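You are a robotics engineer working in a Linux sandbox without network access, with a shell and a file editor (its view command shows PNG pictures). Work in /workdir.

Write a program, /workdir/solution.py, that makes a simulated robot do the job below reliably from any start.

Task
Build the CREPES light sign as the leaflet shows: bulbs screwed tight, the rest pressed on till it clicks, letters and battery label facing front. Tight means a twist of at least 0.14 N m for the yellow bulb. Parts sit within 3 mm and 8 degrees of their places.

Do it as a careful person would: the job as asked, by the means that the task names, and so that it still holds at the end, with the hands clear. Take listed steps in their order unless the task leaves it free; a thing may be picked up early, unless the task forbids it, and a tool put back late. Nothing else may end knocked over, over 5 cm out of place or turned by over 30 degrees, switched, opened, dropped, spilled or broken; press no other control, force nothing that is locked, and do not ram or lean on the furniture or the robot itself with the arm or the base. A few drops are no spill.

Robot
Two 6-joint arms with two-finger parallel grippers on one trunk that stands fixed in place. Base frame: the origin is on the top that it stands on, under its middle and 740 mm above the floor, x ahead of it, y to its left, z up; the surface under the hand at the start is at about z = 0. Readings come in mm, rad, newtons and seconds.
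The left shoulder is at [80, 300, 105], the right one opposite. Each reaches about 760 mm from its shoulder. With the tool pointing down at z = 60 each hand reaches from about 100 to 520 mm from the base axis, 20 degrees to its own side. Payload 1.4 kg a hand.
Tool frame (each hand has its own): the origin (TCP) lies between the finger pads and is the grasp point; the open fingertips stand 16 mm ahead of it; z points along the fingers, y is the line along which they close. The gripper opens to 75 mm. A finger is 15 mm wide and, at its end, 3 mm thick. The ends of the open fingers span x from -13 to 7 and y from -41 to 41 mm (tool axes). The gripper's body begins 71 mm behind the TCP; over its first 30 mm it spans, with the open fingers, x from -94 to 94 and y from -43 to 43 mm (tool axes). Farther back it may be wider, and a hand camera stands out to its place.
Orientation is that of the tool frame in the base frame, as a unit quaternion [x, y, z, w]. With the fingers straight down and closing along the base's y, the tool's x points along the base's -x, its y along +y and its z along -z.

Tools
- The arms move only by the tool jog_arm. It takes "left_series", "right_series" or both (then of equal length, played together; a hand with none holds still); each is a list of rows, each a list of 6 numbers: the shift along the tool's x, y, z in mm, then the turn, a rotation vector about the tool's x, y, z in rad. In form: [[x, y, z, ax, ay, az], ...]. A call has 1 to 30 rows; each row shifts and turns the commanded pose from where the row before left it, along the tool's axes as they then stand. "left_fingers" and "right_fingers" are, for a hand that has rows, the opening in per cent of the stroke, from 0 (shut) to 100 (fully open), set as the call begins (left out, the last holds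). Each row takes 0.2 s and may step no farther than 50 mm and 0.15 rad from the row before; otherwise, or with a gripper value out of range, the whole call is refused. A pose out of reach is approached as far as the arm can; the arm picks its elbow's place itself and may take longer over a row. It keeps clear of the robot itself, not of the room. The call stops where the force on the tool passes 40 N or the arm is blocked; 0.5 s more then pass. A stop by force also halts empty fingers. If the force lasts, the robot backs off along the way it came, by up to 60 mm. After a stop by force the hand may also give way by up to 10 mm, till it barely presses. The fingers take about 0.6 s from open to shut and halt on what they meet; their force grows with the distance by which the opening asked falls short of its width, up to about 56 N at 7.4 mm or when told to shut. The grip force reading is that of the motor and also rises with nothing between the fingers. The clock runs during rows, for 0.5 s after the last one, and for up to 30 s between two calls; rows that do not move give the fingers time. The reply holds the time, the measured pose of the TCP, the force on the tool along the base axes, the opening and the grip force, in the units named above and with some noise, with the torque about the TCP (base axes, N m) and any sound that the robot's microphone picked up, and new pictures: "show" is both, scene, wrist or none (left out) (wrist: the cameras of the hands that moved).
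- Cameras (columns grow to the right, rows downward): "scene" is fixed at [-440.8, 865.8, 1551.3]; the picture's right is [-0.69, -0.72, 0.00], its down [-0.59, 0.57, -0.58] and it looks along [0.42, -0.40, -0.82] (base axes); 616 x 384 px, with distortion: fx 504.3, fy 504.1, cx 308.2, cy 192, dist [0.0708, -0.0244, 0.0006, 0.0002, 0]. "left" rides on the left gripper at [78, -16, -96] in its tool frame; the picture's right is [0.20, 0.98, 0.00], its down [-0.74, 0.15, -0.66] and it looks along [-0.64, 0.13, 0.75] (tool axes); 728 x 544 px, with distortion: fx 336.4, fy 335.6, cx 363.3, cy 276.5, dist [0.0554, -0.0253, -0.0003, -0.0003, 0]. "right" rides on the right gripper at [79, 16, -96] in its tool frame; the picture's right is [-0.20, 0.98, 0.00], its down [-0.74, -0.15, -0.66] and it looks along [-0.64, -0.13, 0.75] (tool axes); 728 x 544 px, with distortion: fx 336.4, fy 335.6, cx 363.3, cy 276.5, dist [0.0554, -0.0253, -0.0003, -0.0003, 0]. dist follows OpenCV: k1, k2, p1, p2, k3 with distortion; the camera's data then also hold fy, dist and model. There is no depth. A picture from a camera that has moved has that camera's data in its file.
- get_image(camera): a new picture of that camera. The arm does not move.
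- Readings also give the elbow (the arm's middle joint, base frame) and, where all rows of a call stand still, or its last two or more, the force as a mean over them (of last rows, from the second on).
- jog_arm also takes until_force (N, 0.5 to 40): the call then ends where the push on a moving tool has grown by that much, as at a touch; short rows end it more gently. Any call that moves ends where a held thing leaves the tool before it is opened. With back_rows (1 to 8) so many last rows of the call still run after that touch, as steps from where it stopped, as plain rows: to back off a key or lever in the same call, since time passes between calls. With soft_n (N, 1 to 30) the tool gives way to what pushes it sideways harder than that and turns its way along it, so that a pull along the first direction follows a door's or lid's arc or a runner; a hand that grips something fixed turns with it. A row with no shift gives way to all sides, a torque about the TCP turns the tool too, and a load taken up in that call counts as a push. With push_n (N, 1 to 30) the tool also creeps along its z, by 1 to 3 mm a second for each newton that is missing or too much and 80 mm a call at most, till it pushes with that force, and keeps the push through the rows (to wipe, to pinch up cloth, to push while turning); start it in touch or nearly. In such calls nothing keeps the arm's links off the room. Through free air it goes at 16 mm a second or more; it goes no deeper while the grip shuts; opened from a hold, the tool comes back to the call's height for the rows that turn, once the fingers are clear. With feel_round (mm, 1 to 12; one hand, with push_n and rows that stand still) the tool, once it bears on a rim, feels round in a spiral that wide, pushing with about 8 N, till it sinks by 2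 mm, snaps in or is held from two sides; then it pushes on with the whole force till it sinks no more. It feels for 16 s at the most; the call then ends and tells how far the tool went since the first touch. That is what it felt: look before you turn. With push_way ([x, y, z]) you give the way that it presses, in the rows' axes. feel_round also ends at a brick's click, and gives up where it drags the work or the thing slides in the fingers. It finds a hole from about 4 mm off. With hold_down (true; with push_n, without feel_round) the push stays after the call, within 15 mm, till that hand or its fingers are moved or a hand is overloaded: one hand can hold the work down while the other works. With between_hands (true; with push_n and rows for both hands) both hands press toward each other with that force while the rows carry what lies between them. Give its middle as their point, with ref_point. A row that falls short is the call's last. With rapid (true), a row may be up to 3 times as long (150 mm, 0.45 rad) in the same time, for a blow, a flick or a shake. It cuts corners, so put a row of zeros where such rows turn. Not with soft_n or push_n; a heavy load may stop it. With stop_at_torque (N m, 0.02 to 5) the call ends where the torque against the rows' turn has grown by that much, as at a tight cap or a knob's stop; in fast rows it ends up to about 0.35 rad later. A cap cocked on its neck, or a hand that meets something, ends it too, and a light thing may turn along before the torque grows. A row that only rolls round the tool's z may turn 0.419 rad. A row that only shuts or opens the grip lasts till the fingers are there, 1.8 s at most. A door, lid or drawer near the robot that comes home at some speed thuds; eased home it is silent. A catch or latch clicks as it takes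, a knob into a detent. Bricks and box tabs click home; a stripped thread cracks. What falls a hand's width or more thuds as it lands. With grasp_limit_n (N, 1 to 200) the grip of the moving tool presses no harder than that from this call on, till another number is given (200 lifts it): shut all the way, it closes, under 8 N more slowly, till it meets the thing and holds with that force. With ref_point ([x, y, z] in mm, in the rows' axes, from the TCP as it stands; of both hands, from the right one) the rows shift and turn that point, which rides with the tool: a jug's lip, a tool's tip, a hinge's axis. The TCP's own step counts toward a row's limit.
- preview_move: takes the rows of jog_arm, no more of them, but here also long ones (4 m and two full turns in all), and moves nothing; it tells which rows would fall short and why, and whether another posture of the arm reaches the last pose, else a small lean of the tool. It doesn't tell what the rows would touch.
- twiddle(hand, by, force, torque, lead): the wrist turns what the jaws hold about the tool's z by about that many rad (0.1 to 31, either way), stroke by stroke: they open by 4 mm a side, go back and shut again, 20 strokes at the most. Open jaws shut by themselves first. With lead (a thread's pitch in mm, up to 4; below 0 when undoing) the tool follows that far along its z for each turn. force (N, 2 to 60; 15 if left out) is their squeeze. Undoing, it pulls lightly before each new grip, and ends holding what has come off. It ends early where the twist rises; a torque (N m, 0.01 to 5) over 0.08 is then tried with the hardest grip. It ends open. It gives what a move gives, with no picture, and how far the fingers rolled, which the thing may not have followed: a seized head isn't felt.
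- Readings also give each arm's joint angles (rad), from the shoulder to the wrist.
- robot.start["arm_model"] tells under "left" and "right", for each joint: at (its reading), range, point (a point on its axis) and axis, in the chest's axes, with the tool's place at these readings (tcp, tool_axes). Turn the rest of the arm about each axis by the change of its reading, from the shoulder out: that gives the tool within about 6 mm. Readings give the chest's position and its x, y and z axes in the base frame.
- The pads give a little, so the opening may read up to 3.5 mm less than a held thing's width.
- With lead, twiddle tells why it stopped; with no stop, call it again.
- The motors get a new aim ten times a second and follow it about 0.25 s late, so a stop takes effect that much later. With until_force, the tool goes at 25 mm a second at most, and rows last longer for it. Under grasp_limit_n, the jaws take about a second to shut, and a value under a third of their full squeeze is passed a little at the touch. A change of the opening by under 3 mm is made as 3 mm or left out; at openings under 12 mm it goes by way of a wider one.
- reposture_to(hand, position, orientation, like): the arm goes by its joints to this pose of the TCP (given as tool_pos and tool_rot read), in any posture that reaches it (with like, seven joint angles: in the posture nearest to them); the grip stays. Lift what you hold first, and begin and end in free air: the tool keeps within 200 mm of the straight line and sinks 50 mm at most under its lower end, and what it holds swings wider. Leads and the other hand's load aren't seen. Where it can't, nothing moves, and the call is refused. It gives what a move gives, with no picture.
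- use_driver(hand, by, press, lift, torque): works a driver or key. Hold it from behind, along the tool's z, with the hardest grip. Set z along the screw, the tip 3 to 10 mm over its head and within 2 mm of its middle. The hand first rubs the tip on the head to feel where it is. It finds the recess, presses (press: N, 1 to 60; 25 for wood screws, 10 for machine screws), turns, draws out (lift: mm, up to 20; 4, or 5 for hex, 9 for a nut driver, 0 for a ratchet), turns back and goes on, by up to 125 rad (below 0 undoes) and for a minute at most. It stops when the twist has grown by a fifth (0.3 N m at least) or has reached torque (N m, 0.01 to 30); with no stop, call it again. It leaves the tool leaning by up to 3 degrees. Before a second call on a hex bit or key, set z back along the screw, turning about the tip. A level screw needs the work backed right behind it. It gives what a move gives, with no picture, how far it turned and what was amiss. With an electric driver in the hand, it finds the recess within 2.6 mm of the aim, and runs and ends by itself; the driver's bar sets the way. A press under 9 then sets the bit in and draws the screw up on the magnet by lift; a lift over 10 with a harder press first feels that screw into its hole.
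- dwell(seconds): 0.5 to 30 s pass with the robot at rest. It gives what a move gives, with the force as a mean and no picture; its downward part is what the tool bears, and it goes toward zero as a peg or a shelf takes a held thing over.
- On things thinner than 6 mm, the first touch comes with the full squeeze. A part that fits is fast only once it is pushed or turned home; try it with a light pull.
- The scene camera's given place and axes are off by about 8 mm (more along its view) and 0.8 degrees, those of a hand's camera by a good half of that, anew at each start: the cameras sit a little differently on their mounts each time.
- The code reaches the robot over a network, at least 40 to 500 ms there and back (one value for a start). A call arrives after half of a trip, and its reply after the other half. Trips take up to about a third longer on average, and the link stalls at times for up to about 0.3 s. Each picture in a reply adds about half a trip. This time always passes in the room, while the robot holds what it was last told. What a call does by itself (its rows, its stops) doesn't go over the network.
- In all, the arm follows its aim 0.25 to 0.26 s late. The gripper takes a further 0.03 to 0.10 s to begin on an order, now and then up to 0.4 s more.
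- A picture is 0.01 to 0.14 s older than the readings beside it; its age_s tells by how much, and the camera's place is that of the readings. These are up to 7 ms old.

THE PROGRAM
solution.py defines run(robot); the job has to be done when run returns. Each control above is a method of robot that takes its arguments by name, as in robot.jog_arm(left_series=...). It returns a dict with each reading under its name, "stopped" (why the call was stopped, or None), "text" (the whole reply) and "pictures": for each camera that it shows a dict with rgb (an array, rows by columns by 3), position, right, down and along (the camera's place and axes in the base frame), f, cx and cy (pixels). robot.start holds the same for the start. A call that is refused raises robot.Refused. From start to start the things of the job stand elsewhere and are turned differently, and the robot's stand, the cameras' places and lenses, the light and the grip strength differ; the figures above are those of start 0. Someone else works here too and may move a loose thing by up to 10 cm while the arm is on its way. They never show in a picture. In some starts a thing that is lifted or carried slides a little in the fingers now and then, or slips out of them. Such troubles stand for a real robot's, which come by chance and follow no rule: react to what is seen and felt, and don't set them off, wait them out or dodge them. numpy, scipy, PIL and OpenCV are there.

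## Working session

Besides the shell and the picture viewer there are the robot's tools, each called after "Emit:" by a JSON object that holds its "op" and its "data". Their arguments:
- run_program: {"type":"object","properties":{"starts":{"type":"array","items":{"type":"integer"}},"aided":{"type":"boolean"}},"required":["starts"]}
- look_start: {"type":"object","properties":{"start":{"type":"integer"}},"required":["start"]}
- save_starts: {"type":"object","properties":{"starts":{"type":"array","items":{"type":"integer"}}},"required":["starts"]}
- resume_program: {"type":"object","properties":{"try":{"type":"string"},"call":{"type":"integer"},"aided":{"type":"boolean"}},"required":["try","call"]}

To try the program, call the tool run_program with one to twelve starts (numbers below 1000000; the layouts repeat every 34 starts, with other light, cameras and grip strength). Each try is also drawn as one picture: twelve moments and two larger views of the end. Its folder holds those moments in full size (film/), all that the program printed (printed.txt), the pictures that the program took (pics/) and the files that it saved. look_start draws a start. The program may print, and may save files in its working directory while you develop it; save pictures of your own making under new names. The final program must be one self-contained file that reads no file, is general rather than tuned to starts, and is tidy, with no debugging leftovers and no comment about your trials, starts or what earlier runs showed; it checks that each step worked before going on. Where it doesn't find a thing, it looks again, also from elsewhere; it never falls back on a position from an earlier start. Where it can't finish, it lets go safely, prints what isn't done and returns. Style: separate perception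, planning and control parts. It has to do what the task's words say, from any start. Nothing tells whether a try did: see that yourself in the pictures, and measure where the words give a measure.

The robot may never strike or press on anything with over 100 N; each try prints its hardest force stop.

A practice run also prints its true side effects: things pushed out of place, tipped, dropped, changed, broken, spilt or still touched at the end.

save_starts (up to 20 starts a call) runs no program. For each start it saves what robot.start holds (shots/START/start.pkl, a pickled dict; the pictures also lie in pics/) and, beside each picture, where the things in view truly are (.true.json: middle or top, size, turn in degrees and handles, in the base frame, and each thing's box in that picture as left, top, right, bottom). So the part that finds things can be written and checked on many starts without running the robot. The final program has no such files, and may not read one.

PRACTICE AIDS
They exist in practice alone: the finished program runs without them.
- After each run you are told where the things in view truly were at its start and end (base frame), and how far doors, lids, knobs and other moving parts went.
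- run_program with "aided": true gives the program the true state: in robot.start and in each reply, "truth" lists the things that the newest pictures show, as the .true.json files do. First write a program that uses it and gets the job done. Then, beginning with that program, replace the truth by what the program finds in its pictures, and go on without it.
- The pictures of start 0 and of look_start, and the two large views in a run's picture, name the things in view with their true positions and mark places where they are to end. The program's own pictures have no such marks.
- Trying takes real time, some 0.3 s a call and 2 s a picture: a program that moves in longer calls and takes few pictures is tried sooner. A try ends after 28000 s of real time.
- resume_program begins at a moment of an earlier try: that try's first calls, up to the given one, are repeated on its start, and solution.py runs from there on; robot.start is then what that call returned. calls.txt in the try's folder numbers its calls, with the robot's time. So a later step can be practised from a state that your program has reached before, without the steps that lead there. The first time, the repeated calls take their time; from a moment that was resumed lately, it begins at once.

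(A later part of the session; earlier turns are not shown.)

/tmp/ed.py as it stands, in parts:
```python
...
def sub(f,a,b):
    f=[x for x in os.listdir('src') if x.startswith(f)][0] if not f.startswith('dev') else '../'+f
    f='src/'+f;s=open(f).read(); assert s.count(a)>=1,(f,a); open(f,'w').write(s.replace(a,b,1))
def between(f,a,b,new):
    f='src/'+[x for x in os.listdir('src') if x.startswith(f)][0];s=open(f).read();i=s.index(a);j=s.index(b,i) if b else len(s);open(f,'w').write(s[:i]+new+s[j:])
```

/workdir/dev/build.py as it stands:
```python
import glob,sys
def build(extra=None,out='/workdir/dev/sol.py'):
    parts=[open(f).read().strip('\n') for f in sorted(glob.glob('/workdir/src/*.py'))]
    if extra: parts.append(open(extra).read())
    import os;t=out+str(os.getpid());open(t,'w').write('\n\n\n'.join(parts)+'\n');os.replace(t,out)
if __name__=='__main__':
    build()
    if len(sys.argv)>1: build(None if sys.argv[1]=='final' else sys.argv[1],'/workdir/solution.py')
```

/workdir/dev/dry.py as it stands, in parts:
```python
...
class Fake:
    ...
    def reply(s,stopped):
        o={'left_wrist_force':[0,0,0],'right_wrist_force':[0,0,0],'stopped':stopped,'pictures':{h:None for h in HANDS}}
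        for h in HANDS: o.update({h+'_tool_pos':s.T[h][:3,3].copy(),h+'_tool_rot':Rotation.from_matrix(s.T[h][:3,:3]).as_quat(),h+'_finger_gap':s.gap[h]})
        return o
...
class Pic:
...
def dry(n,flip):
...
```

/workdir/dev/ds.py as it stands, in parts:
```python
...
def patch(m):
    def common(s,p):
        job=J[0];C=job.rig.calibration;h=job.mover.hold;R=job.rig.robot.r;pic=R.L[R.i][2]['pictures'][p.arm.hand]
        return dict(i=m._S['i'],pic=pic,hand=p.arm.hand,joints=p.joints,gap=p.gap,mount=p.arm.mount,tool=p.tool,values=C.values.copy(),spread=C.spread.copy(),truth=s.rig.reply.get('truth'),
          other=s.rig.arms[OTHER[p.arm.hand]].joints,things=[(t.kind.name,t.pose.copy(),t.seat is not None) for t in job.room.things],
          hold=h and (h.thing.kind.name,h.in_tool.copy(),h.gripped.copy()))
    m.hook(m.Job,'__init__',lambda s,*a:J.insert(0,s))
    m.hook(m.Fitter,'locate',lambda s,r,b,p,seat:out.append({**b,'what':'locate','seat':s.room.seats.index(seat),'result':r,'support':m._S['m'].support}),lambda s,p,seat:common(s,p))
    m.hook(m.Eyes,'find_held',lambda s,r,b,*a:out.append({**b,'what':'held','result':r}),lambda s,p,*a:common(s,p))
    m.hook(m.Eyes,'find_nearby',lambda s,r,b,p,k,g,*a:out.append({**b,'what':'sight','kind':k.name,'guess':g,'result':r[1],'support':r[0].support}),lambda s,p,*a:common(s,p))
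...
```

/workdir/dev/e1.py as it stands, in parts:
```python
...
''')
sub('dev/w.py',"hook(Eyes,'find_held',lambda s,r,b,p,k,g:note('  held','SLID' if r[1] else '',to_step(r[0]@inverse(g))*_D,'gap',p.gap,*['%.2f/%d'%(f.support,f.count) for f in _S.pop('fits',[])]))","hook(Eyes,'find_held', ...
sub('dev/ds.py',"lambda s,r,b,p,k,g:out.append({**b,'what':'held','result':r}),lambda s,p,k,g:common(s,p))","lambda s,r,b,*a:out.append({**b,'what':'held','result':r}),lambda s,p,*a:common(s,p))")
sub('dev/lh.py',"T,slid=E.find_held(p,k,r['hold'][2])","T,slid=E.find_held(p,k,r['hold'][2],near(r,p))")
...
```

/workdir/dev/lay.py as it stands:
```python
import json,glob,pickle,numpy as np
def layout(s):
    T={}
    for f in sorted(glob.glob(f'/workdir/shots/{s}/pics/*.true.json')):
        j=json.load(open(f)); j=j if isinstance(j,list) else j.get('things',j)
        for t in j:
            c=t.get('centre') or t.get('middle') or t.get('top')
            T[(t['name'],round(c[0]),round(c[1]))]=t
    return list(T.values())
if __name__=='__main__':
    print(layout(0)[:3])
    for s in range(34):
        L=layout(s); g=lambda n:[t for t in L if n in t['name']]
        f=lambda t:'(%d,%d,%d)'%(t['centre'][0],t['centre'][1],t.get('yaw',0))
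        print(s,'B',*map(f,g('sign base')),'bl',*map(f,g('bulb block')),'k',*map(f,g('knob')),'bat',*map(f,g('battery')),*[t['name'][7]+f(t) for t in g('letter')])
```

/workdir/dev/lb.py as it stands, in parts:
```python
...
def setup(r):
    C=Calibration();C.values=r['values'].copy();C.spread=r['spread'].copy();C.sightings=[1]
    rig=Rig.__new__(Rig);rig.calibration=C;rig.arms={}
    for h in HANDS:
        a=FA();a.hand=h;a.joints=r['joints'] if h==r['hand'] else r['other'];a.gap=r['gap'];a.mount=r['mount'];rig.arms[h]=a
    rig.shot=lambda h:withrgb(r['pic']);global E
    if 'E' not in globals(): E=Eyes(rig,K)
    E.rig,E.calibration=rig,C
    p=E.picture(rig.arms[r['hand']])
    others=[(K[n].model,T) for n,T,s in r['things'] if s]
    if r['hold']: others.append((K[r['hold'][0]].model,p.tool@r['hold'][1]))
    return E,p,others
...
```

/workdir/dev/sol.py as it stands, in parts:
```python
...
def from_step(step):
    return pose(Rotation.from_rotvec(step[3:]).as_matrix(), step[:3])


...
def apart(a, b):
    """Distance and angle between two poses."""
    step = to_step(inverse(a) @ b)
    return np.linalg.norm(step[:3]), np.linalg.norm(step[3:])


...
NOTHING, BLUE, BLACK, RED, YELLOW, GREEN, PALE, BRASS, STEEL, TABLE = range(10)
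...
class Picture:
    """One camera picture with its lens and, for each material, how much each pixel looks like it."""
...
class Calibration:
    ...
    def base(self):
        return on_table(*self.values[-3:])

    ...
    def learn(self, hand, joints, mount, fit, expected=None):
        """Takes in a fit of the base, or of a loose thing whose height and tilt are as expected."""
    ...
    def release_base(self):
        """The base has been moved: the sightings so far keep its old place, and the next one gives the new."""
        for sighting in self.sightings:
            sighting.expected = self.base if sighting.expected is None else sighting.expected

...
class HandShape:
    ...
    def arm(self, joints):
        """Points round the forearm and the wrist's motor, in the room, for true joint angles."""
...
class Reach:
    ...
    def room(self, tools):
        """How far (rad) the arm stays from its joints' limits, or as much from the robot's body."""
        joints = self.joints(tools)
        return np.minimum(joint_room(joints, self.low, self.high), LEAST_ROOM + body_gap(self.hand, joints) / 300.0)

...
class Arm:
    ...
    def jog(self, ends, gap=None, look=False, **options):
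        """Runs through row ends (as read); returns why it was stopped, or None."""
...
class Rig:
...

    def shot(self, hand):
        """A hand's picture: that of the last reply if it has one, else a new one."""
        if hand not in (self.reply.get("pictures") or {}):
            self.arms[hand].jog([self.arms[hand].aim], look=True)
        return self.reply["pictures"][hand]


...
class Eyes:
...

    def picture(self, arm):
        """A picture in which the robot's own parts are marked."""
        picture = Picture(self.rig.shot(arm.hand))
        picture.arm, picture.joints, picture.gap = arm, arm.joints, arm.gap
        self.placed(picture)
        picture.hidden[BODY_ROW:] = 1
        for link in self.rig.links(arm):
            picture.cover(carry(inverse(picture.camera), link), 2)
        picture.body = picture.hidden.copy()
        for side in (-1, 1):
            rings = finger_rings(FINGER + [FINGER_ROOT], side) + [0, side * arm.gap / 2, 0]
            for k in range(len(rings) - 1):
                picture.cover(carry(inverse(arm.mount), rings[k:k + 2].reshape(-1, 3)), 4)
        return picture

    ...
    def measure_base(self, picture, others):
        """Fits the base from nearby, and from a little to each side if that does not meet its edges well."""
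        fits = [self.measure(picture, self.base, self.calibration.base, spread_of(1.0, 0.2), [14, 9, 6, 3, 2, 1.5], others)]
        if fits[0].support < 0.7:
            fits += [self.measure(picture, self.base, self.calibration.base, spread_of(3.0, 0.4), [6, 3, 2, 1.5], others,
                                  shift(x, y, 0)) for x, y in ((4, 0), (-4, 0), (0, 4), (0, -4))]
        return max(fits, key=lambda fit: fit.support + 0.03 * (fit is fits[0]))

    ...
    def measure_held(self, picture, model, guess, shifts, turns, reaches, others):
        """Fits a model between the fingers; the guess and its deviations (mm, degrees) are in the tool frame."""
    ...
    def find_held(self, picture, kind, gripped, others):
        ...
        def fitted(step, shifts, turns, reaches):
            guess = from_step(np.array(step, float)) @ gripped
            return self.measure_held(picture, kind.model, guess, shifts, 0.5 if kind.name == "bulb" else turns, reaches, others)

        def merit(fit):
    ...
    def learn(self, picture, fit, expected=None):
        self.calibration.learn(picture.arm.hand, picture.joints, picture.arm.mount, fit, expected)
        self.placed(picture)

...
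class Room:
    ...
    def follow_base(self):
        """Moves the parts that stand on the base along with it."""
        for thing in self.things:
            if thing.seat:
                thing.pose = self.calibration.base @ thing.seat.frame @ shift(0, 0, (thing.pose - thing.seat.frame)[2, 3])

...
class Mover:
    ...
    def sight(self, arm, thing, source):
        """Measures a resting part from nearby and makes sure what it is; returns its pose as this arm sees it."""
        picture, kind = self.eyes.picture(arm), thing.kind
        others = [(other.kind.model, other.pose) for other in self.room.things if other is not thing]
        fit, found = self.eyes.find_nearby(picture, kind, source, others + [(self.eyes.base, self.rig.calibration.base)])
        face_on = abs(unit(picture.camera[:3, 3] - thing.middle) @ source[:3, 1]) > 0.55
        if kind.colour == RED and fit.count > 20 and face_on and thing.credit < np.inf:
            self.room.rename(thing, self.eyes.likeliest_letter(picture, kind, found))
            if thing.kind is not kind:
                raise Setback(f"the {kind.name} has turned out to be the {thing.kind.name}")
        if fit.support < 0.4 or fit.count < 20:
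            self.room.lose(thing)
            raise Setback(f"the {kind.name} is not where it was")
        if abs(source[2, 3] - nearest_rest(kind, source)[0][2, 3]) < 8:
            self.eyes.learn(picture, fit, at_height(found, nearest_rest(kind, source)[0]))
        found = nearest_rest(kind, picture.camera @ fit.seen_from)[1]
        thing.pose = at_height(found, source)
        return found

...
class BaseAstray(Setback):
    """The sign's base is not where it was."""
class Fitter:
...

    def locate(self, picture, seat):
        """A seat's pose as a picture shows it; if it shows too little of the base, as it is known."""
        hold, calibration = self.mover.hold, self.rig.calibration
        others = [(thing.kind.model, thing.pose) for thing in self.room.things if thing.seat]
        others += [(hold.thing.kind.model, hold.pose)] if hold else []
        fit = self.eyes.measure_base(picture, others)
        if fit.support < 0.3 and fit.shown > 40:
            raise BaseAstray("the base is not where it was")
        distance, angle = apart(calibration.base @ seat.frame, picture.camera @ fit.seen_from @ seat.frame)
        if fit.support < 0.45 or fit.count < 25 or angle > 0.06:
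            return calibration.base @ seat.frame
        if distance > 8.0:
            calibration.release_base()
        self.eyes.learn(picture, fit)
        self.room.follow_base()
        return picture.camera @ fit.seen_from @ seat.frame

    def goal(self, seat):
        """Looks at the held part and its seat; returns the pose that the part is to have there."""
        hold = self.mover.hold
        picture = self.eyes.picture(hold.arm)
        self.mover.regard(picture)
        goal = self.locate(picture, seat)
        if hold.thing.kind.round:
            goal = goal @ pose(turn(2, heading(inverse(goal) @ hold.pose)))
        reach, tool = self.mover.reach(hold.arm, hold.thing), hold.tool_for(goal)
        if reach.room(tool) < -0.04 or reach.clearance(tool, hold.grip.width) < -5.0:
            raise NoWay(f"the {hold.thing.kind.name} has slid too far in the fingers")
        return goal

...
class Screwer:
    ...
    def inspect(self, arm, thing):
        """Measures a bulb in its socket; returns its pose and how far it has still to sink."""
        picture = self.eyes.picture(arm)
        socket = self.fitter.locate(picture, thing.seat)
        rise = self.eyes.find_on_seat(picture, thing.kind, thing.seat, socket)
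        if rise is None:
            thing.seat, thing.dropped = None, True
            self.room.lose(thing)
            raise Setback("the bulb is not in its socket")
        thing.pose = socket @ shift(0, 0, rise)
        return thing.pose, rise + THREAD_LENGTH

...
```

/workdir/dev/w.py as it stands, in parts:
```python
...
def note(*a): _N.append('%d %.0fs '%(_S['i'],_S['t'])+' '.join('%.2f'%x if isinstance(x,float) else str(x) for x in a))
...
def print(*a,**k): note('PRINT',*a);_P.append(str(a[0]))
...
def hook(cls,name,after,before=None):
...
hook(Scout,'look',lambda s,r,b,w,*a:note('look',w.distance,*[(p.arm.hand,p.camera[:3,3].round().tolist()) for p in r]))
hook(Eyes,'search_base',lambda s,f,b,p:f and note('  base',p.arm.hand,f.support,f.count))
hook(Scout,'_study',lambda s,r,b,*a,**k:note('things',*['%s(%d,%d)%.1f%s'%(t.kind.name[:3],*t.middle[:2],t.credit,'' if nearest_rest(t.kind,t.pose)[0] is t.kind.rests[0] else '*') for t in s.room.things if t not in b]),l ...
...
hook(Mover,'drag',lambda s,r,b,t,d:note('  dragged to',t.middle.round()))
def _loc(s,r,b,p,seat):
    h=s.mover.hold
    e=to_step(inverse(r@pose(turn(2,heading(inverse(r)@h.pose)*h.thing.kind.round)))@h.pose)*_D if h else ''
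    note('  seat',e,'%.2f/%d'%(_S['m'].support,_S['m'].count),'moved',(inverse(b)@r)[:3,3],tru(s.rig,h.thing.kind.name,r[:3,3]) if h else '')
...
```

```bash
cd /workdir/dev; python3 - <<'E'
from ed import *
between('82','    def locate(self, picture, seat):','    def goal(self, seat):','''    def sight_base(self, picture, seat):
        """A picture and its fit of the base; while that is not as expected, the arm may be swaying and looks again."""
        hold, known, last = self.mover.hold, self.rig.calibration.base @ seat.frame, None
        others = [(thing.kind.model, thing.pose) for thing in self.room.things if thing.seat]
        others += [(hold.thing.kind.model, hold.pose)] if hold else []
        for looks_left in (3, 2, 1, 0):
            fit = self.eyes.measure_base(picture, others)
            seen = picture.camera @ fit.seen_from @ seat.frame
            steady = apart(known, seen)[0] < 4.0 or last is not None and apart(last, seen)[0] < 1.0
            if fit.shown <= 40 or fit.support > 0.45 and steady or not looks_left:
                return picture, fit
            picture, last = self.eyes.picture(picture.arm, wait=True), seen

    def locate(self, picture, seat):
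        """A picture and a seat's pose as it shows it; if it shows too little of the base, as it is known."""
        calibration = self.rig.calibration
        picture, fit = self.sight_base(picture, seat)
        if fit.support < 0.3 and fit.shown > 40:
            raise BaseAstray("the base is not where it was")
        distance, angle = apart(calibration.base @ seat.frame, picture.camera @ fit.seen_from @ seat.frame)
        if fit.support < 0.45 or fit.count < 25 or angle > 0.06:
            return picture, calibration.base @ seat.frame
        if distance > 8.0:
            calibration.release_base()
        self.eyes.learn(picture, fit)
        self.room.follow_base()
        return picture, picture.camera @ fit.seen_from @ seat.frame

''')
sub('82','''        goal = self.locate(picture, seat)
''','''        _, goal = self.locate(picture, seat)
''')
sub('85','''        picture = self.eyes.picture(arm)
        socket = self.fitter.locate(picture, thing.seat)
''','''        picture, socket = self.fitter.locate(self.eyes.picture(arm), thing.seat)
''')
sub('75','''    def picture(self, arm):
        """A picture in which the robot's own parts are marked."""
        picture = Picture(self.rig.shot(arm.hand))
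''','''    def picture(self, arm, wait=False):
        """A picture in which the robot's own parts are marked."""
        picture = Picture(self.rig.shot(arm.hand, wait))
''')
sub('70','''    def shot(self, hand):
        """A hand's picture: that of the last reply if it has one, else a new one."""
        if hand not in (self.reply.get("pictures") or {}):
            self.arms[hand].jog([self.arms[hand].aim], look=True)
''','''    def shot(self, hand, wait=False):
        """A hand's picture: that of the last reply if it has one, else (or after a wait) a new one."""
        if wait or hand not in (self.reply.get("pictures") or {}):
            self.arms[hand].jog([self.arms[hand].aim] * (6 if wait else 1), look=True)
''')
sub('80','''        if fit.support < 0.4 or fit.count < 20:
''','''        if fit.support < (0.55 if kind.colour == PALE else 0.4) or fit.count < 20:
''')
s=open('w.py').read()
s=s.replace("""def _loc(s,r,b,p,seat):
    h=s.mover.hold
""","""hook(Rig,'shot',lambda s,r,b,h,w=False:w and note('  WAIT','%.2f/%d'%(_S['m'].support,_S['m'].count)))
def _loc(s,r,b,p,seat):
    h=s.mover.hold;r=r[1]
""").replace("lambda s,f,b,p:f and note('  base'","lambda s,f,b,p,*a:f and note('  base'")
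open('w.py','w').write(s)
E
cat ed.py dry.py; awk '$1>=75 && $1<=80' ../runs/014_start2/notes.txt | cut -c1-180;  awk '$1>=41 && $1<=47' ../runs/014_start11/notes.txt | cut -c1-180; awk '$1>=334 && $1<=338' ../runs/014_start15/notes.txt | cut -c1-180
```

```text
import os; os.chdir('/workdir')
def sub(f,a,b):
    f=[x for x in os.listdir('src') if x.startswith(f)][0] if not f.startswith('dev') else '../'+f
    f='src/'+f;s=open(f).read(); assert s.count(a)>=1,(f,a); open(f,'w').write(s.replace(a,b,1))
def between(f,a,b,new):
    f='src/'+[x for x in os.listdir('src') if x.startswith(f)][0];s=open(f).read();i=s.index(a);j=s.index(b,i) if b else len(s);open(f,'w').write(s[:i]+new+s[j:])
"""dry run: python3 dry.py [-v] layouts... ; kinematic robot, true-pose eyes"""
from u import *
import pickle,sol,builtins,traceback,types
from lay import layout
V='-v' in sys.argv
W=types.SimpleNamespace()
def say(*a):
    W.log.append(' '.join(map(str,a)))
    if V: builtins.print('%4d'%W.robot.t,*a,flush=True)
sol.print=lambda *a:(W.bad.append(str(a[0])),say('PRINT',*a))
sol.DRAG_PRESS=0.
class Fake:
    class Refused(Exception): pass
    def __init__(s):
        d=pickle.load(open('/workdir/shots/%d/start.pkl'%W.n,'rb'));s.T={h:pose(Rotation.from_quat(d[h+'_tool_rot']).as_matrix(),d[h+'_tool_pos']) for h in HANDS};s.gap={h:75. for h in HANDS};s.t=0;s.n=0;s.pics=0;s.start=s.reply(None)
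    def reply(s,stopped):
        o={'left_wrist_force':[0,0,0],'right_wrist_force':[0,0,0],'stopped':stopped,'pictures':{h:None for h in HANDS}}
        for h in HANDS: o.update({h+'_tool_pos':s.T[h][:3,3].copy(),h+'_tool_rot':Rotation.from_matrix(s.T[h][:3,:3]).as_quat(),h+'_finger_gap':s.gap[h]})
        return o
    def jog_arm(s,**kw):
        h=[h for h in HANDS if h+'_series' in kw][0];s.t+=.8;s.n+=1;s.pics+='show' in kw
        if h+'_fingers' in kw:
            g=kw[h+'_fingers']*.75;s.gap[h]=W.width-1 if g==0 and 'grasp_limit_n' in kw else g;s.t+=.7
        for r in kw[h+'_series']:
            new=s.T[h]@from_step(np.array(r));s.t+=.2
            if 'stop_at_torque' in kw:
                W.turned-=Rotation.from_matrix(new[:3,:3]@s.T[h][:3,:3].T).as_rotvec()[2]
                if W.turned>19: W.turned=19;return s.reply('the torque grew')
            W.sweep+=[blend(s.T[h],new,k) for k in (.33,.66,1)];s.T[h]=new;q=arm_joints(h,new)
            if joint_room(q)<-.05: W.warn.add('joint%d'%np.argmin(np.minimum(q-JOINT_LOW,JOINT_HIGH-q)));say('joint limit',h,np.degrees(q).round())
            if body_gap(h,q)<-3: W.warn.add('body');say('body',h,body_gap(h,q))
        collide(s,h);return s.reply(None)
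def collide(s,h):
    T=np.array(W.sweep);W.sweep=[];job=W.job;hold=job.mover.hold
    if not job.rig.calibration.sightings or sys._getframe(4).f_code.co_name=='bear': return
    H=W.true.copy();sh=job.rig.arms[h].shape
    for t in job.room.things+job.room.lost:
        if not(hold and t is hold.thing) and t is not W.target: stamp_points(H,carry(t.pose,t.kind.skin))
    for n,P in (('hand',carry(T,sh.opened(s.gap[h]))),('arm',sh.arm(arm_joints(h,T))))+((('load',carry(T,carry(hold.in_tool,hold.thing.kind.shell))),) if hold and hold.arm.hand==h and sys._getframe(4).f_code.co_name in('move','travel') else ()):
        P=P[9:] if n=='load' and len(P)>9 and hold.thing.kind.name=='bulb' else P;d=(P[...,2]-H[map_cells(P)]);k=np.unravel_index(d.argmin(),d.shape)
        if d.min()<-3: W.warn.add('HIT-'+n);say('HIT',n,h,P[k].round(),d.min().round(),[sys._getframe(k).f_code.co_name for k in (4,5,6,7)])
def mount(s,arm):
    y=-SIDE[arm.hand];R=np.array([[-.2*y,.98,0],[-.74,-.15*y,-.66],[-.64,-.13*y,.75]]).T
    arm.mount=pose(Rotation.from_matrix(R).as_matrix(),[78,16*y,-96]);arm.mount_support=1
Eyes.find_mount=mount
class Pic:
    def __init__(s,arm): s.arm=arm;s.camera=arm.tool@arm.mount
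    def pixels_of(s,p): return p
    def shows(s,p): return np.ones(len(p))
Eyes.picture=lambda s,arm:Pic(arm)
def survey(s):
    K=s.eyes.kinds;L=W.L;room=s.room;b=[t for t in L if 'sign base' in t['name']][0];C=s.rig.calibration
    C.values[-3:]=*b['centre'][:2],np.radians(b['yaw']);C.sightings=[None]
    for t in L:
        n=t['name'];c=t['centre'];T=on_table(c[0],c[1],np.radians(t['yaw']))
        k=K[n[7].upper()] if 'letter' in n else K['battery'] if 'battery' in n else K['knob'] if 'knob' in n else K['bulb'] if 'yellow' in n else None
        if k and room.lacks(k) and not any(norm(o.middle[:2]-c[:2])<10 for o in room.things): room.enter(Thing(k,T@k.rests[0]))
    for k in K.values():
        if room.lacks(k): W.warn.add('truth lacks '+k.name)
    H=cv2.dilate(truemap([t for t in L if 'block' not in t['name']]),disc(8))[::2,::2];lv=np.array(LEVELS+(TALLEST,))
    room.ceiling[:]=lv[np.searchsorted(lv,np.minimum(H,TALLEST))];room.ceiling[:52]=TALLEST
    W.true=np.zeros(MAP_SHAPE,np.int16)
    for arm in s.rig.arms.values(): room.landmarks.append(.93*arm.tool[:2,3]);s.mover.rise(arm,325)
    W.robot.t=100;W.true=truemap(L);stamp_points(W.true,carry(C.base,room.base_skin))
Scout.survey=survey
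Scout.look_round=lambda s,w,any_rest=False:(say('look round',len(s.look(w))),setattr(W,'word',W.word+'?'))
def find_lost(s):
    for t in list(s.room.lost):
        for arm in s.rig.arms.values(): s.mover.rise(arm,125.)
        s.look(Wish(table_points(t.middle,130,26),270));s.room.lost.remove(t);s.room.enter(Thing(t.kind,t.pose))
Scout.find_lost=find_lost
Eyes.find_nearby=lambda s,p,k,g,*a:(Fit(g,None,1.,99,99),g)
def label(s,p,frame):
    m=s.kinds['battery'].model.middle;true=frame@shift(*m)@pose(W.flip)@shift(*-m)
    if unit(p.camera[:3,3]-carry(true,[0,-14,56]))@-true[:3,1]>.2: W.flip=np.eye(3);return true
Eyes.read_label=label
def sight(s,arm,thing,source): thing.pose=source;return source
Mover.sight=sight;Mover.regard=lambda s,p:None
Fitter.locate=lambda s,p,seat:s.rig.calibration.base@seat.frame
Eyes.find_on_seat=lambda s,p,k,seat,place:-W.turned/19*11.5
def wrapm(cls,name,before):
    old=getattr(cls,name)
    def new(s,*a,**k): before(s,*a,**k);return old(s,*a,**k)
    setattr(cls,name,new)
def lean(T): return '%d'%np.degrees(np.arccos(np.clip(-T[2,2],-1,1)))
def take(s,t,tr):
    W.width=tr.grip.width;W.turned=0;W.word+=('+'+t.kind.name[0] if sys._getframe(3).f_code.co_name=='move_aside' else '')+tr.hand[0]+(lean(tr.grip.tool) if tr.station.seat else '')
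    say('take',t.kind.name,tr.hand,t.middle.round(),lean(tr.source@tr.grip.tool),'->',tr.target[:3,3].round(),lean(tr.target@tr.grip.tool),'up' if tr.target[2,2]>.9 else 'lying')
wrapm(Mover,'take',take)
wrapm(Mover,'sight',lambda s,a,t,*x:setattr(W,'target',t));wrapm(Screwer,'inspect',lambda s,a,t:setattr(W,'target',t))
wrapm(Mover,'travel',lambda s,*a,**k:setattr(W,'target',None))
wrapm(Mover,'drag',lambda s,t,d:(say('drag',t.kind.name,d.hand,t.middle.round(),d.pull.round(),lean(d.tool)),setattr(W,'word',W.word+'~%s%s/%d'%(t.kind.name[0],lean(d.tool),norm(d.pull)))))
wrapm(Descent,'bear',lambda s,*a:setattr(s.arm.rig,'heard','snap'))
wrapm(Screwer,'turn',lambda s,arm,st,*a,**k:(setattr(W,'width',39),setattr(W,'word',W.word+'.')))
wrapm(Job,'fill',lambda s,seat:setattr(W,'word',W.word+' '+seat.kind[:2]+':'))
def dry(n,flip):
    W.n=n;W.__dict__.update(L=layout(n),robot=Fake(),log=[],bad=[],warn=set(),word='',turned=0,width=0,flip=turn(1,np.pi*flip));t=time.process_time()
    W.sweep=[];W.target=None;job=W.job=Job(W.robot)
    try: job.build()
    except Setback as x: W.bad.append('STOP '+str(x))
    except Exception: traceback.print_exc()
    left=[s.name for s in job.open_seats()]
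    builtins.print(n,'OK' if not left else 'FAIL %s'%left,'%ds %dc %dp cpu%d'%(W.robot.t,W.robot.n,W.robot.pics,time.process_time()-t),W.word.replace('.',''),*W.warn,len(W.bad),*sorted(set(W.bad))[:3],flush=True)
    return job
if __name__=='__main__':
    for n in [int(a) for a in sys.argv[1:] if a!='-v'] or range(34): dry(n%34,(n+n//34)%2)
76 259s   took 38.00 [-1.2  0.  -1.  -0.1 -0.4  0.1] F [-0.9, 1.6, -1.0]
77 266s   held SLID [-6.6  0.4 -1.8  1.3  0.3 -1.4] gap 38.00 0.25/45 0.49/87 0.49/88 0.49/88 0.50/89 0.49/88 0.50/89 0.49/88 0.49/87 0.49/87
77 266s   seat [ 2.7 -3.7 56.6 -1.6  0.9  0. ] 0.66/463 moved [-0.   0.2 -0.4] TRUE [259.0, 311.0, 63.0] yaw 30.0 tilt 0
79 270s   held  [ 0.4  0.  -0.4  0.2  0.3 -0.2] gap 38.00 0.65/111 0.64/109 0.62/108 0.63/109 0.63/109 0.63/109 0.64/110
79 270s   seat [ 1.7 -0.1  9.   0.  -0.2  0. ] 0.57/334 moved [-0.2 -0.9 -0.1] TRUE [316.0, 266.0, 83.0] yaw 16.0 tilt 1
80 272s   held  [ 0.4  0.  -0.5  0.2  0.3 -0.2] gap 38.00 0.65/108 0.66/109 0.66/108 0.66/109 0.66/109 0.66/109 0.66/109
80 272s   seat [ 0.4  1.2 11.8  0.1  0.  -0. ] 0.59/392 moved [-0.2 -0.4 -0.3] TRUE [315.0, 266.0, 85.0] yaw 16.0 tilt 1
41 167s   held  [-1.5 -0.3 -0.1  0.2 -0.1 -0.2] gap 37.60 0.57/70 0.63/81 0.65/84 0.62/80 0.60/78 0.61/79 0.64/82
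41 167s   seat [ 3.8 -3.   6.8 -0.8 -0.6 -0. ] 0.82/208 moved [-2.   0.3  3.3] TRUE [358.0, 179.0, 81.0] yaw -15.0 tilt 10
42 170s   held  [-1.5 -0.3 -0.   0.2 -0.2 -0.1] gap 37.60 0.59/72 0.61/80 0.62/80 0.62/80 0.63/81 0.65/84 0.62/81
42 170s   seat [ 3.1  0.2  8.2 -0.3 -0.9 -0. ] 0.85/217 moved [-2.  -0.6  1.4] TRUE [361.0, 180.0, 83.0] yaw -15.0 tilt 10
43 172s   held  [-1.4 -0.2 -0.   0.1 -0.1 -0.1] gap 37.60 0.59/73 0.63/83 0.65/86 0.65/86 0.65/87 0.67/85 0.63/81
43 172s   seat [ 0.7 -0.2 11.4 -0.1 -0.3 -0. ] 0.84/227 moved [-1.  -0.2  0.8] TRUE [361.0, 182.0, 86.0] yaw -15.0 tilt 9
44 174s   sink [-4.   2.4  1.2  0.5  0.9  0.2] [1.1, 2.6, 0.4]
335 921s DONE letter 3 (E)
335 921s PLAN letter 4 (P) [568. 279.  13.] l/50>[360. 300.   0.]u l/7>[211.  27.  62.]u cpu 0.9
336 928s   sight P 0.91 188 [10.4 -1.7  3.5 -0.1 -0.1  0.1]
336 928s PRINT letter 4 (P): the P does not lie as was thought
336 928s PLAN letter 4 (P) [569. 268.  13.] cpu 0.5
336 928s DRAG P [569. 268.  13.] False left [-3. 40.  0.] 22 cpu 0.9
337 934s   sight P 0.87 172 [-3.5 -3.4  1.8 -0.1  0.3 -0.3]Traceback (most recent call last):
  File "<stdin>", line 57, in <module>
FileNotFoundError: [Errno 2] No such file or directory: 'w.py'
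```

```bash
cd /workdir/dev; python3 - <<'E'
from ed import *
s=open('dev/w.py').read()
s=s.replace("""def _loc(s,r,b,p,seat):
    h=s.mover.hold
""","""hook(Rig,'shot',lambda s,r,b,h,w=False:w and note('  WAIT','%.2f/%d'%(_S['m'].support,_S['m'].count)))
def _loc(s,r,b,p,seat):
    h=s.mover.hold;r=r[1]
""").replace("lambda s,f,b,p:f and note('  base'","lambda s,f,b,p,*a:f and note('  base'")
open('dev/w.py','w').write(s)
sub('75','''            guess = from_step(np.array(step, float)) @ gripped
            return self.measure_held(picture, kind.model, guess, shifts, 0.5 if kind.name == "bulb" else turns, reaches, others)
''','''            guess, turns = from_step(np.array(step, float)) @ gripped, np.multiply(turns, 0.3 if kind.name == "bulb" else 1.0)
            return self.measure_held(picture, kind.model, guess, shifts, turns, reaches, others)
''')
sub('dev/dry.py',"Fitter.locate=lambda s,p,seat:s.rig.calibration.base@seat.frame","Fitter.locate=lambda s,p,seat:(p,s.rig.calibration.base@seat.frame)")
sub('dev/dry.py',"Eyes.picture=lambda s,arm:Pic(arm)","Eyes.picture=lambda s,arm,wait=False:Pic(arm)")
s=open('dev/ds.py').read().replace("'result':r,'support':m._S['m'].support}","'result':r[1] if isinstance(r,tuple) else r,'support':m._S['m'].support}");open('dev/ds.py','w').write(s)
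s=open('dev/lb.py').read().replace("rig.shot=lambda h:","rig.shot=lambda h,w=False:");open('dev/lb.py','w').write(s)
E
python3 build.py; cat t10.py
```

```text
from lh import *
n=0;t0=time.process_time()
for run in sys.argv[1:]:
    for r in held('014_start'+run):
        E,p,_=setup(r);k=K[r['hold'][0]];T,slid=E.find_held(p,k,r['hold'][2],near(r,p));n+=1
        d=deg(to_step(T@inverse(r['result'][0])));t=true_mid(r)
        if slid or r['result'][1] or norm(d[:3])>1.5 or norm(d[3:])>1.5: print(run,r['i'],k.name,r['result'][1],slid,d.round(1),None if t is None else ((t-carry(r['result'][0],k.model.middle)).round(1),(t-carry(T,k.model.middle)).round(1)))
print(n,(time.process_time()-t0)/n)
```

```bash
cd /workdir/dev; (python3 dry.py $(seq 0 16) > /tmp/dryA.txt 2>&1 & python3 dry.py $(seq 17 33) > /tmp/dryB.txt 2>&1 ; wait) & sleep 570; cat /tmp/dryA.txt /tmp/dryB.txt | cut -c1-220
```

```text
0 OK 1020s 351c 89p cpu59 ~P45/120 bu:r15 bu:r0 bu:r7 bu:r7 kn:rl15 ba:rr0 C:ll7 R:ll7 E:ll7 P:ll14 E:ll14 S:llr7 0
1 OK 1164s 397c 101p cpu136 ~k28/100~P5/59~E28/59 bu:r24 bu:r7 bu:r7 bu:r7 kn:~k34/60~k28/60~k28/160r24 ba:rrrrr7 C:ll21 R:lll42 E:lr41 P:llr42 E:llr42 S:lr24 0
2 OK 1134s 382c 97p cpu107 +Pl~E68/100~E45/160 bu:l32 bu:l48 bu:r48 bu:r40 kn:l7 ba:ll15 C:lrl7 R:lrl7 E:lrl7 P:rl14 E:lrl14 S:lrl21 0
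3 OK 1150s 389c 99p cpu108 ~b51/80 bu:r7 bu:r0 bu:r0 bu:r7 kn:r15 ba:~b45/240~b28/60rrrlr0 C:llr35 R:lrr21 E:lr14 P:~P22/80lr14 E:lr7 S:lr7 0
4 OK 1048s 362c 93p cpu73 ~k22/100 bu:r0 bu:r0 bu:r0 bu:r0 kn:r0 ba:rlr0 C:ll35 R:llr21 E:rr28 P:llr21 E:llr15 S:lr15 0
17 OK 1093s 371c 94p cpu69 ~k28/59~E34/100 bu:r7 bu:r0 bu:r0 bu:r0 kn:r15 ba:rlllr0 C:lr21 R:llr14 E:lr7 P:lr7 E:lr7 S:lr7 0
18 OK 1009s 347c 84p cpu79  bu:r15 bu:r7 bu:r7 bu:r7 kn:r15 ba:rr0 C:lrr21 R:ll35 E:ll28 P:ll21 E:llr7 S:lr7 0
19 OK 1083s 370c 95p cpu86 +kr bu:r7 bu:r0 bu:r0 bu:r0 kn:rl7 ba:lllr0 C:ll14 R:lll7 E:ll7 P:ll14 E:lrr14 S:ll21 0
20 OK 993s 358c 94p cpu79  bu:r7 bu:r0 bu:r0 bu:r7 kn:r0 ba:rrr24 C:lll7 R:lll7 E:ll7 P:~P22/60lll14 E:ll21 S:lll35 0
21 OK 1084s 373c 93p cpu105 ~E34/160 bu:r24 bu:r15 bu:r7 bu:r7 kn:r32 ba:rrrrl0 C:ll35 R:lll21 E:lr14 P:lll14 E:lll7 S:ll0 0
```

```bash
sleep 575; cat /tmp/dryA.txt /tmp/dryB.txt | wc -l
```

```text
27
```

```bash
sleep 560; cat /tmp/dryA.txt /tmp/dryB.txt | awk '$1>4 && $1<17 || $1>21' | cut -c1-200
```

```text
5 OK 1114s 388c 97p cpu88 ~P40/120 bu:r15 bu:r7 bu:r0 bu:r7 kn:r15 ba:rrrrr0 C:lll14 R:lll21 E:ll28 P:llr14 E:lr14 S:llr14 0
6 OK 1030s 361c 90p cpu93 ~P11/59 bu:r7 bu:r0 bu:r0 bu:r0 kn:r0 ba:rrr32 C:llr7 R:lr7 E:llr14 P:lr14 E:llr28 S:lr35 0
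7 FAIL ['bulb 4'] 2709s 744c 349p cpu279  bu:r24 bu:r15 bu:r15 bu:??????????????????????????????????????????????????????????????????????????????????????????????????????????????????????????????????????
8 OK 1139s 393c 98p cpu74 +Rl bu:r24 bu:r15 bu:r24 bu:r24 kn:rl0 ba:rr0 C:lrl7 R:ll21 E:lrl7 P:lll21 E:~E22/120llr21 S:llr14 0
9 OK 1078s 369c 92p cpu71 ~R22/100 bu:r32 bu:r24 bu:r15 bu:r7 kn:rl0 ba:rrrl0 C:lrl21 R:rl21 E:ll14 P:lll7 E:ll14 S:ll7 0
10 OK 966s 339c 86p cpu56  bu:r0 bu:r0 bu:r0 bu:r7 kn:r0 ba:rr7 C:lll7 R:ll7 E:ll14 P:lll21 E:ll28 S:lr24 0
11 OK 1138s 391c 97p cpu84 ~C28/100+Pl bu:r40 bu:r24 bu:r7 bu:r7 kn:rl0 ba:rrrr7 C:lrl27 R:ll28 E:ll14 P:lrl28 E:llr28 S:lr14 0
12 OK 1032s 359c 91p cpu70 ~R34/80 bu:r32 bu:r24 bu:r7 bu:r7 kn:r0 ba:rl0 C:lr7 R:llr14 E:llr14 P:ll7 E:lll7 S:lll7 0
13 OK 1203s 410c 106p cpu111 ~b28/200~b11/120 bu:r24 bu:r7 bu:r0 bu:r0 kn:rl0 ba:??+Rl~b11/80lllrr0 C:lll21 R:ll28 E:lll21 P:lr21 E:llr21 S:lr21 0
14 OK 1078s 376c 95p cpu93 ~k28/140~R11/300 bu:r32 bu:r15 bu:r7 bu:r0 kn:rl0 ba:rr7 C:lll21 R:lll28 E:ll28 P:ll35 E:llr21 S:llr21 0
15 OK 1033s 361c 93p cpu95  bu:r7 bu:r7 bu:r24 bu:r31 kn:r0 ba:rrll0 C:lr7 R:lr7 E:lr7 P:~P28/60ll7 E:lll7 S:lll0 0
16 OK 1049s 357c 84p cpu85  bu:r40 bu:r24 bu:r7 bu:r7 kn:l0 ba:rr7 C:lrl24 R:rrl32 E:rl42 P:llr42 E:lr27 S:lr21 0
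22 OK 1092s 370c 98p cpu181 ~k45/120~R45/119 bu:r24 bu:r7 bu:r0 bu:r0 kn:rl0 ba:lr0 C:ll21 R:lll14 E:ll21 P:~P11/60lll21 E:lr21 S:~S5/100~S0/280lr14 HIT-hand HIT-load 0
23 OK 1101s 374c 95p cpu87 ~R40/100 bu:r7 bu:r0 bu:r7 bu:r7 kn:r0 ba:~b22/80rlllr24 C:lr7 R:llr7 E:lr14 P:lr14 E:lr21 S:lrr28 0
24 OK 1116s 385c 96p cpu92 +kr~b28/40 bu:r15l0 bu:r40 bu:r32 bu:r15 kn:rl0 ba:rr15 C:lrl15 R:rrl15 E:ll21 P:ll35 E:ll35 S:llr42 0
25 OK 1042s 363c 93p cpu78 +El bu:r7 bu:r7 bu:r0 bu:r7 kn:r0 ba:rrll0 C:llr7 R:lll21 E:l14 P:lll14 E:ll7 S:ll7 0
26 OK 1024s 353c 92p cpu60 ~S0/100 bu:r15 bu:r7 bu:r0 bu:r0 kn:r0 ba:rll15 C:lrl7 R:~R28/100ll7 E:lll14 P:ll14 E:ll14 S:ll21 0
27 OK 1153s 395c 97p cpu101 +El bu:r32 bu:r15 bu:r7 bu:r0 kn:rl0 ba:rrrr7 C:lrl15 R:ll35 E:lll28 P:llr35 E:llr28 S:lr14 0
28 OK 1164s 401c 103p cpu115 ~k22/160+Rl+Sl~k22/80 bu:l32 bu:r40 bu:r24 bu:r7 kn:~k34/160~k22/60rl0 ba:rr7 C:lrl15 R:ll15 E:lrl21 P:lll28 E:lll28 S:lr35 0
29 OK 1106s 380c 93p cpu87  bu:r15 bu:r7 bu:r7 bu:r7 kn:r24 ba:lllr0 C:ll7 R:lll21 E:ll21 P:llr21 E:llr14 S:llr14 0
30 OK 1079s 374c 92p cpu55 ~b22/59+El bu:r24 bu:r15 bu:r7 bu:r0 kn:l7 ba:rrr0 C:lll14 R:lll14 E:l21 P:lll28 E:llr14 S:lr14 0
31 OK 1034s 360c 93p cpu117  bu:r7 bu:r0 bu:r0 bu:r7 kn:r0 ba:rrrll24 C:ll7 R:llr7 E:ll7 P:ll14 E:~E22/80ll7 S:ll21 0
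32 OK 1019s 363c 94p cpu84  bu:r0 bu:r0 bu:r0 bu:r0 kn:rr0 ba:rrr15 C:ll7 R:ll7 E:lll7 P:lll14 E:lll21 S:lll28 0
33 OK 1061s 365c 93p cpu82  bu:r7 bu:r7 bu:r24 bu:r24 kn:r0 ba:rllr0 C:lll7 R:ll7 E:ll14 P:lrr14 E:llr7 S:lr14 0
```

```bash
cd /workdir/dev; grep "^7 " /tmp/dryA.txt | tr -d '?' | cut -c1-300; python3 dry.py -v 22 | grep -B2 -A1 HIT | cut -c1-200 | head -30
```

```text
7 FAIL ['bulb 4'] 2709s 744c 349p cpu279  bu:r24 bu:r15 bu:r15 bu: bu: kn:l24 ba:rrrrr7 C:lrr35 R:lrr21 E:ll14 P:+El~P34/120ll14 E:llr7 S:rr7 truth lacks bulb 40 bulb 4: no bulb was found
 735 take C left [500. 220.  43.] 21 -> [407. 205.  62.] 21 up
 762 take R left [561. 321.  13.] 15 -> [369. 522.  16.] 15 lying
 772 HIT hand left [560. 349.  10.] -21.0 ['grip', 'take', 'new', 'transfer']
 777 HIT hand left [560. 349.  12.] -19.0 ['move', 'travel', 'new', 'carry_over']
 777 HIT load left [589. 345.   3.] -28.0 ['move', 'travel', 'new', 'carry_over']
 782 take R left [380. 480.  13.] 29 -> [440. 420.   0.] 65 up
--
1040 take S left [531. 383.  13.] 39 -> [160.   0.   0.] 54 up
1059 take S right [160.  -0.  43.] 14 -> [ 407. -105.   62.] 14 up
22 OK 1092s 370c 98p cpu183 ~k45/120~R45/119 bu:r24 bu:r7 bu:r0 bu:r0 kn:rl0 ba:lr0 C:ll21 R:lll14 E:ll21 P:~P11/60lll21 E:lr21 S:~S5/100~S0/280lr14 HIT-load HIT-hand 0
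```

```bash
cd /workdir/dev; python3 - <<'E'
from lay import layout
for t in layout(22):
    if abs(t['centre'][0]-575)<200 and abs(t['centre'][1]-345)<200: print(t['name'],t['centre'],t['size'],t['yaw'])
E
python3 dry.py -v 22 | grep -E "drag|take (C|R)|PRINT" | cut -c1-200; cat ../src/66*.py
```

```text
letter c block [473.0, 398.0, 13.0] [50.0, 30.0, 87.0] -142.0
letter r block [680.0, 303.0, 13.0] [50.0, 30.0, 87.0] 128.0
letter p block [566.0, 307.0, 13.0] [50.0, 30.0, 87.0] 1.0
 100 drag knob right [ 639. -301.   10.] [-115.  -35.    0.] 45
 113 drag R left [680. 303.  13.] [-119.   18.    0.] 45
 710 take C left [473. 398.  13.] 29 -> [500. 220.   0.] 65 up
 735 take C left [500. 220.  43.] 21 -> [407. 205.  62.] 21 up
 762 take R left [561. 321.  13.] 15 -> [369. 522.  16.] 15 lying
 782 take R left [380. 480.  13.] 29 -> [440. 420.   0.] 65 up
 800 take R left [440. 420.  44.] 14 -> [407. 143.  62.] 14 up
 877 drag P left [566. 307.  13.] [-53.  27.   0.] 11
1010 drag S left [490.   6.  13.] [ -3. 100.   0.] 5
1026 drag S left [487. 106.  13.] [ 43. 277.   0.] 0
# ----------------------------------------------------------------------------------------------
# Planning: turning a bulb, and drawing a far part nearer
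# ----------------------------------------------------------------------------------------------

SWEEP_STEP = np.radians(5.0)


def sinking(tools, sunk, deepest):
    """The poses of a stroke as they follow the thread down from that deep."""
    depths = sunk + np.arange(len(tools)) * SWEEP_STEP * THREAD_PITCH / (2 * np.pi)
    return pose(position=-np.outer(np.minimum(depths, deepest), UP)) @ tools


def longest_stroke(reach, axis, tool, gap):
    """The poses of the longest clockwise turn that a tool pose can make about a frame's z, from wherever."""
    tools = axis @ pose(turn(2, -SWEEP_STEP * np.arange(144))) @ inverse(axis) @ tool
    free = (reach.room(tools) > 0.05) & (reach.joints(tools)[:, 2] > 0.6)
    free[free] = reach.clearance(tools[free], gap) > 2.0
    labels, count = ndimage.label(free)
    return tools[labels == 1 + np.argmax(np.bincount(labels)[1:])][:46] if count else tools[:0]


def best_stroke(reaches, bulb, gap, tried):
    """The hand and the tool poses that turn a standing bulb with the fewest strokes and the least lean."""
    options = []
    for hand, lean in product(HANDS, np.radians(np.arange(-48, 49, 4))):
        tool = bulb @ pose(turn(1, np.pi + lean), GLOBE_CENTRE * UP) @ shift(0, 0, -2)
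        tools = longest_stroke(reaches[hand], bulb, tool, gap)
        options.append((len(tools) * 0.75 ** tried.count(hand) - 20 * abs(lean), hand, tools))
    return max(options, key=lambda option: option[0])[1:]


@dataclass
class Drag:
    """A tool pose with the shut fingertips on top of a part, and the pull along the table."""
    hand: str
    tool: np.ndarray
    pull: np.ndarray


def pressing_place(kind, frame, way):
    """A flat place on top of a part, so far behind its middle that it does not tip when it is drawn along a way."""
    heights = np.zeros(MAP_SHAPE, np.int16)
    stamp_points(heights, carry(frame, kind.skin))
    low, high = cv2.erode(heights, disc(2)), cv2.dilate(heights, disc(2))
    cells = np.argwhere((low > 0.5 * heights.max()) & (high - low <= 6))
    places = np.c_[MAP_CORNER + MAP_CELL * (cells + 0.5), heights[tuple(cells.T)] - 1.0]
    wanted = carry(frame, kind.model.middle) - 0.45 * heights.max() * way
    return places[norm(places - wanted, axis=1).argmin()]


def pressing_tools(hand, place):
    """Tool poses in which the shut fingertips touch a place from above, and how awkward each is."""
    outward = place - ARM_FOOT * [1, SIDE[hand], 1]
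    aside, tilt, roll = np.mgrid[-0.9:0.91:0.45, -0.9:1.31:0.1, -2:3].reshape(3, -1)
    rotations = turn(2, np.arctan2(outward[1], outward[0]) + aside) @ turn(1, np.pi - tilt) @ turn(2, roll * np.pi / 4)
    front, back = FINGER[0][1:3], FINGER[1][2]
    tips = carry(pose(rotations), [(x, y, FINGER[0][0]) for x in front for y in (-2.8, 2.8)])
    weights = np.exp(-tips[..., 2:] + tips[..., 2:].min(1, keepdims=True))
    lowest = np.sum(tips * weights, 1) / weights.sum(1)
    steep = carry(pose(rotations), [back, 0.0, FINGER[1][0]])[:, 2] > lowest[:, 2] + 8.0
    return pose(rotations, place - lowest)[steep], (np.abs(tilt) + 0.15 * np.abs(aside) + 0.02 * np.abs(roll))[steep]


def drag_along(reaches, kind, frame, pull):
    """The handiest way to draw a part along the table by a pull, or None."""
    place, options = pressing_place(kind, frame, unit(pull)), []
    for hand, reach in reaches.items():
        tools, costs = pressing_tools(hand, place)
        ends = np.stack([tools, shift(*pull) @ tools])
        roomy = reach.lifting_room(ends, 12.0).min(0) > 0.04
        tools, costs = tools[roomy], costs[roomy]
        if len(tools):
            along = pose(position=np.outer(np.linspace(0, 1, 2 + int(norm(pull) / 25)), pull))[:, None] @ tools
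            clear = np.minimum(reach.clearance(along, 0.0).min(0), reach.entry_clearance(tools, 0.0))
            costs = np.where((clear > 3.0) & (reach.room(along).min(0) > 0.04), costs + 0.005 * np.maximum(14 - clear, 0) ** 2, np.inf)
            options.append((costs.min(), Drag(hand, tools[costs.argmin()], pull)))
    cost, drag = min(options, key=lambda option: option[0], default=(np.inf, None))
    return drag if np.isfinite(cost) else None


class DragPlanner:
    """Where a lying part can slide to, and which of these places it had best be drawn to."""

    SPAN, STEP = 45, 10.0

    def __init__(self, kind, frame, terrain, reaches, random):
        self.kind, self.frame, self.terrain, self.reaches = kind, frame, terrain, reaches
        self.outline = carry(frame, kind.shell) * [1, 1, 0] + 9 * UP
        self.lanes = [np.outer(np.arange(0, 381, 20), turn(2, angle)[:, 0])
                      for angle in (random.uniform() + np.arange(24)) * np.pi / 12]
        self.lanes = [pulls[np.logical_and.accumulate(self._free(pulls))] for pulls in self.lanes]
        self.pulls = np.concatenate([pulls[2:] for pulls in self.lanes])

    def _free(self, pulls):
        return self.terrain.clearance(self.outline + pulls[..., None, :]) >= min(self.terrain.clearance(self.outline), 8.0)

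    def _grips(self, pull):
        return min(good_grips(self.reaches, self.kind, shift(*pull) @ self.frame), 6)

    def to_grips(self):
        """The pulls after which the part can be taken well, the best first."""
        options = []
        for pulls in self.lanes:
            grips = [self._grips(pull) for pull in pulls]
            options += [(norm(pulls[k]) / 250.0 - 0.1 * sum(grips[k - 1:k + 1]), pulls[k])
                        for k in range(2, len(pulls)) if min(grips[k - 1:k + 1])]
        return [pull for _, pull in sorted(options, key=lambda option: option[0])]

    def toward_grips(self):
        """The pulls that shorten the way, round what lies between, to a place where it can be taken well."""
        grid = self.STEP * np.moveaxis(np.mgrid[-self.SPAN:self.SPAN + 1, -self.SPAN:self.SPAN + 1, :1][..., 0], 0, -1)
        free = np.array([self._free(row) for row in grid])
        labels = ndimage.label(free, np.ones((3, 3)))[0]
        steps = np.full(free.shape, np.inf)
        for cell in 3 * np.argwhere((labels == labels[self.SPAN, self.SPAN])[::3, ::3]):
            steps[tuple(cell)] = 0.0 if self._grips(grid[tuple(cell)]) > 2 else np.inf
        for _ in range(2 * self.SPAN):
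            steps = np.minimum(steps, ndimage.minimum_filter(np.where(free, steps, np.inf), 3) + 1)
        left = steps[tuple(self.SPAN + np.round(self.pulls[:, :2] / self.STEP).astype(int).T)]
        return [self.pulls[k] for k in np.argsort(left) if left[k] < steps[self.SPAN, self.SPAN] - 3]

    def anywhere(self):
        """All pulls, the long ones that end at a handy distance from an arm first."""
        handiness = -np.abs(foot_distance(carry(self.frame, self.kind.model.middle) + self.pulls) - 360.0)
        return self.pulls[np.argsort(-handiness - 0.5 * np.minimum(norm(self.pulls, axis=1), 240.0))]
```

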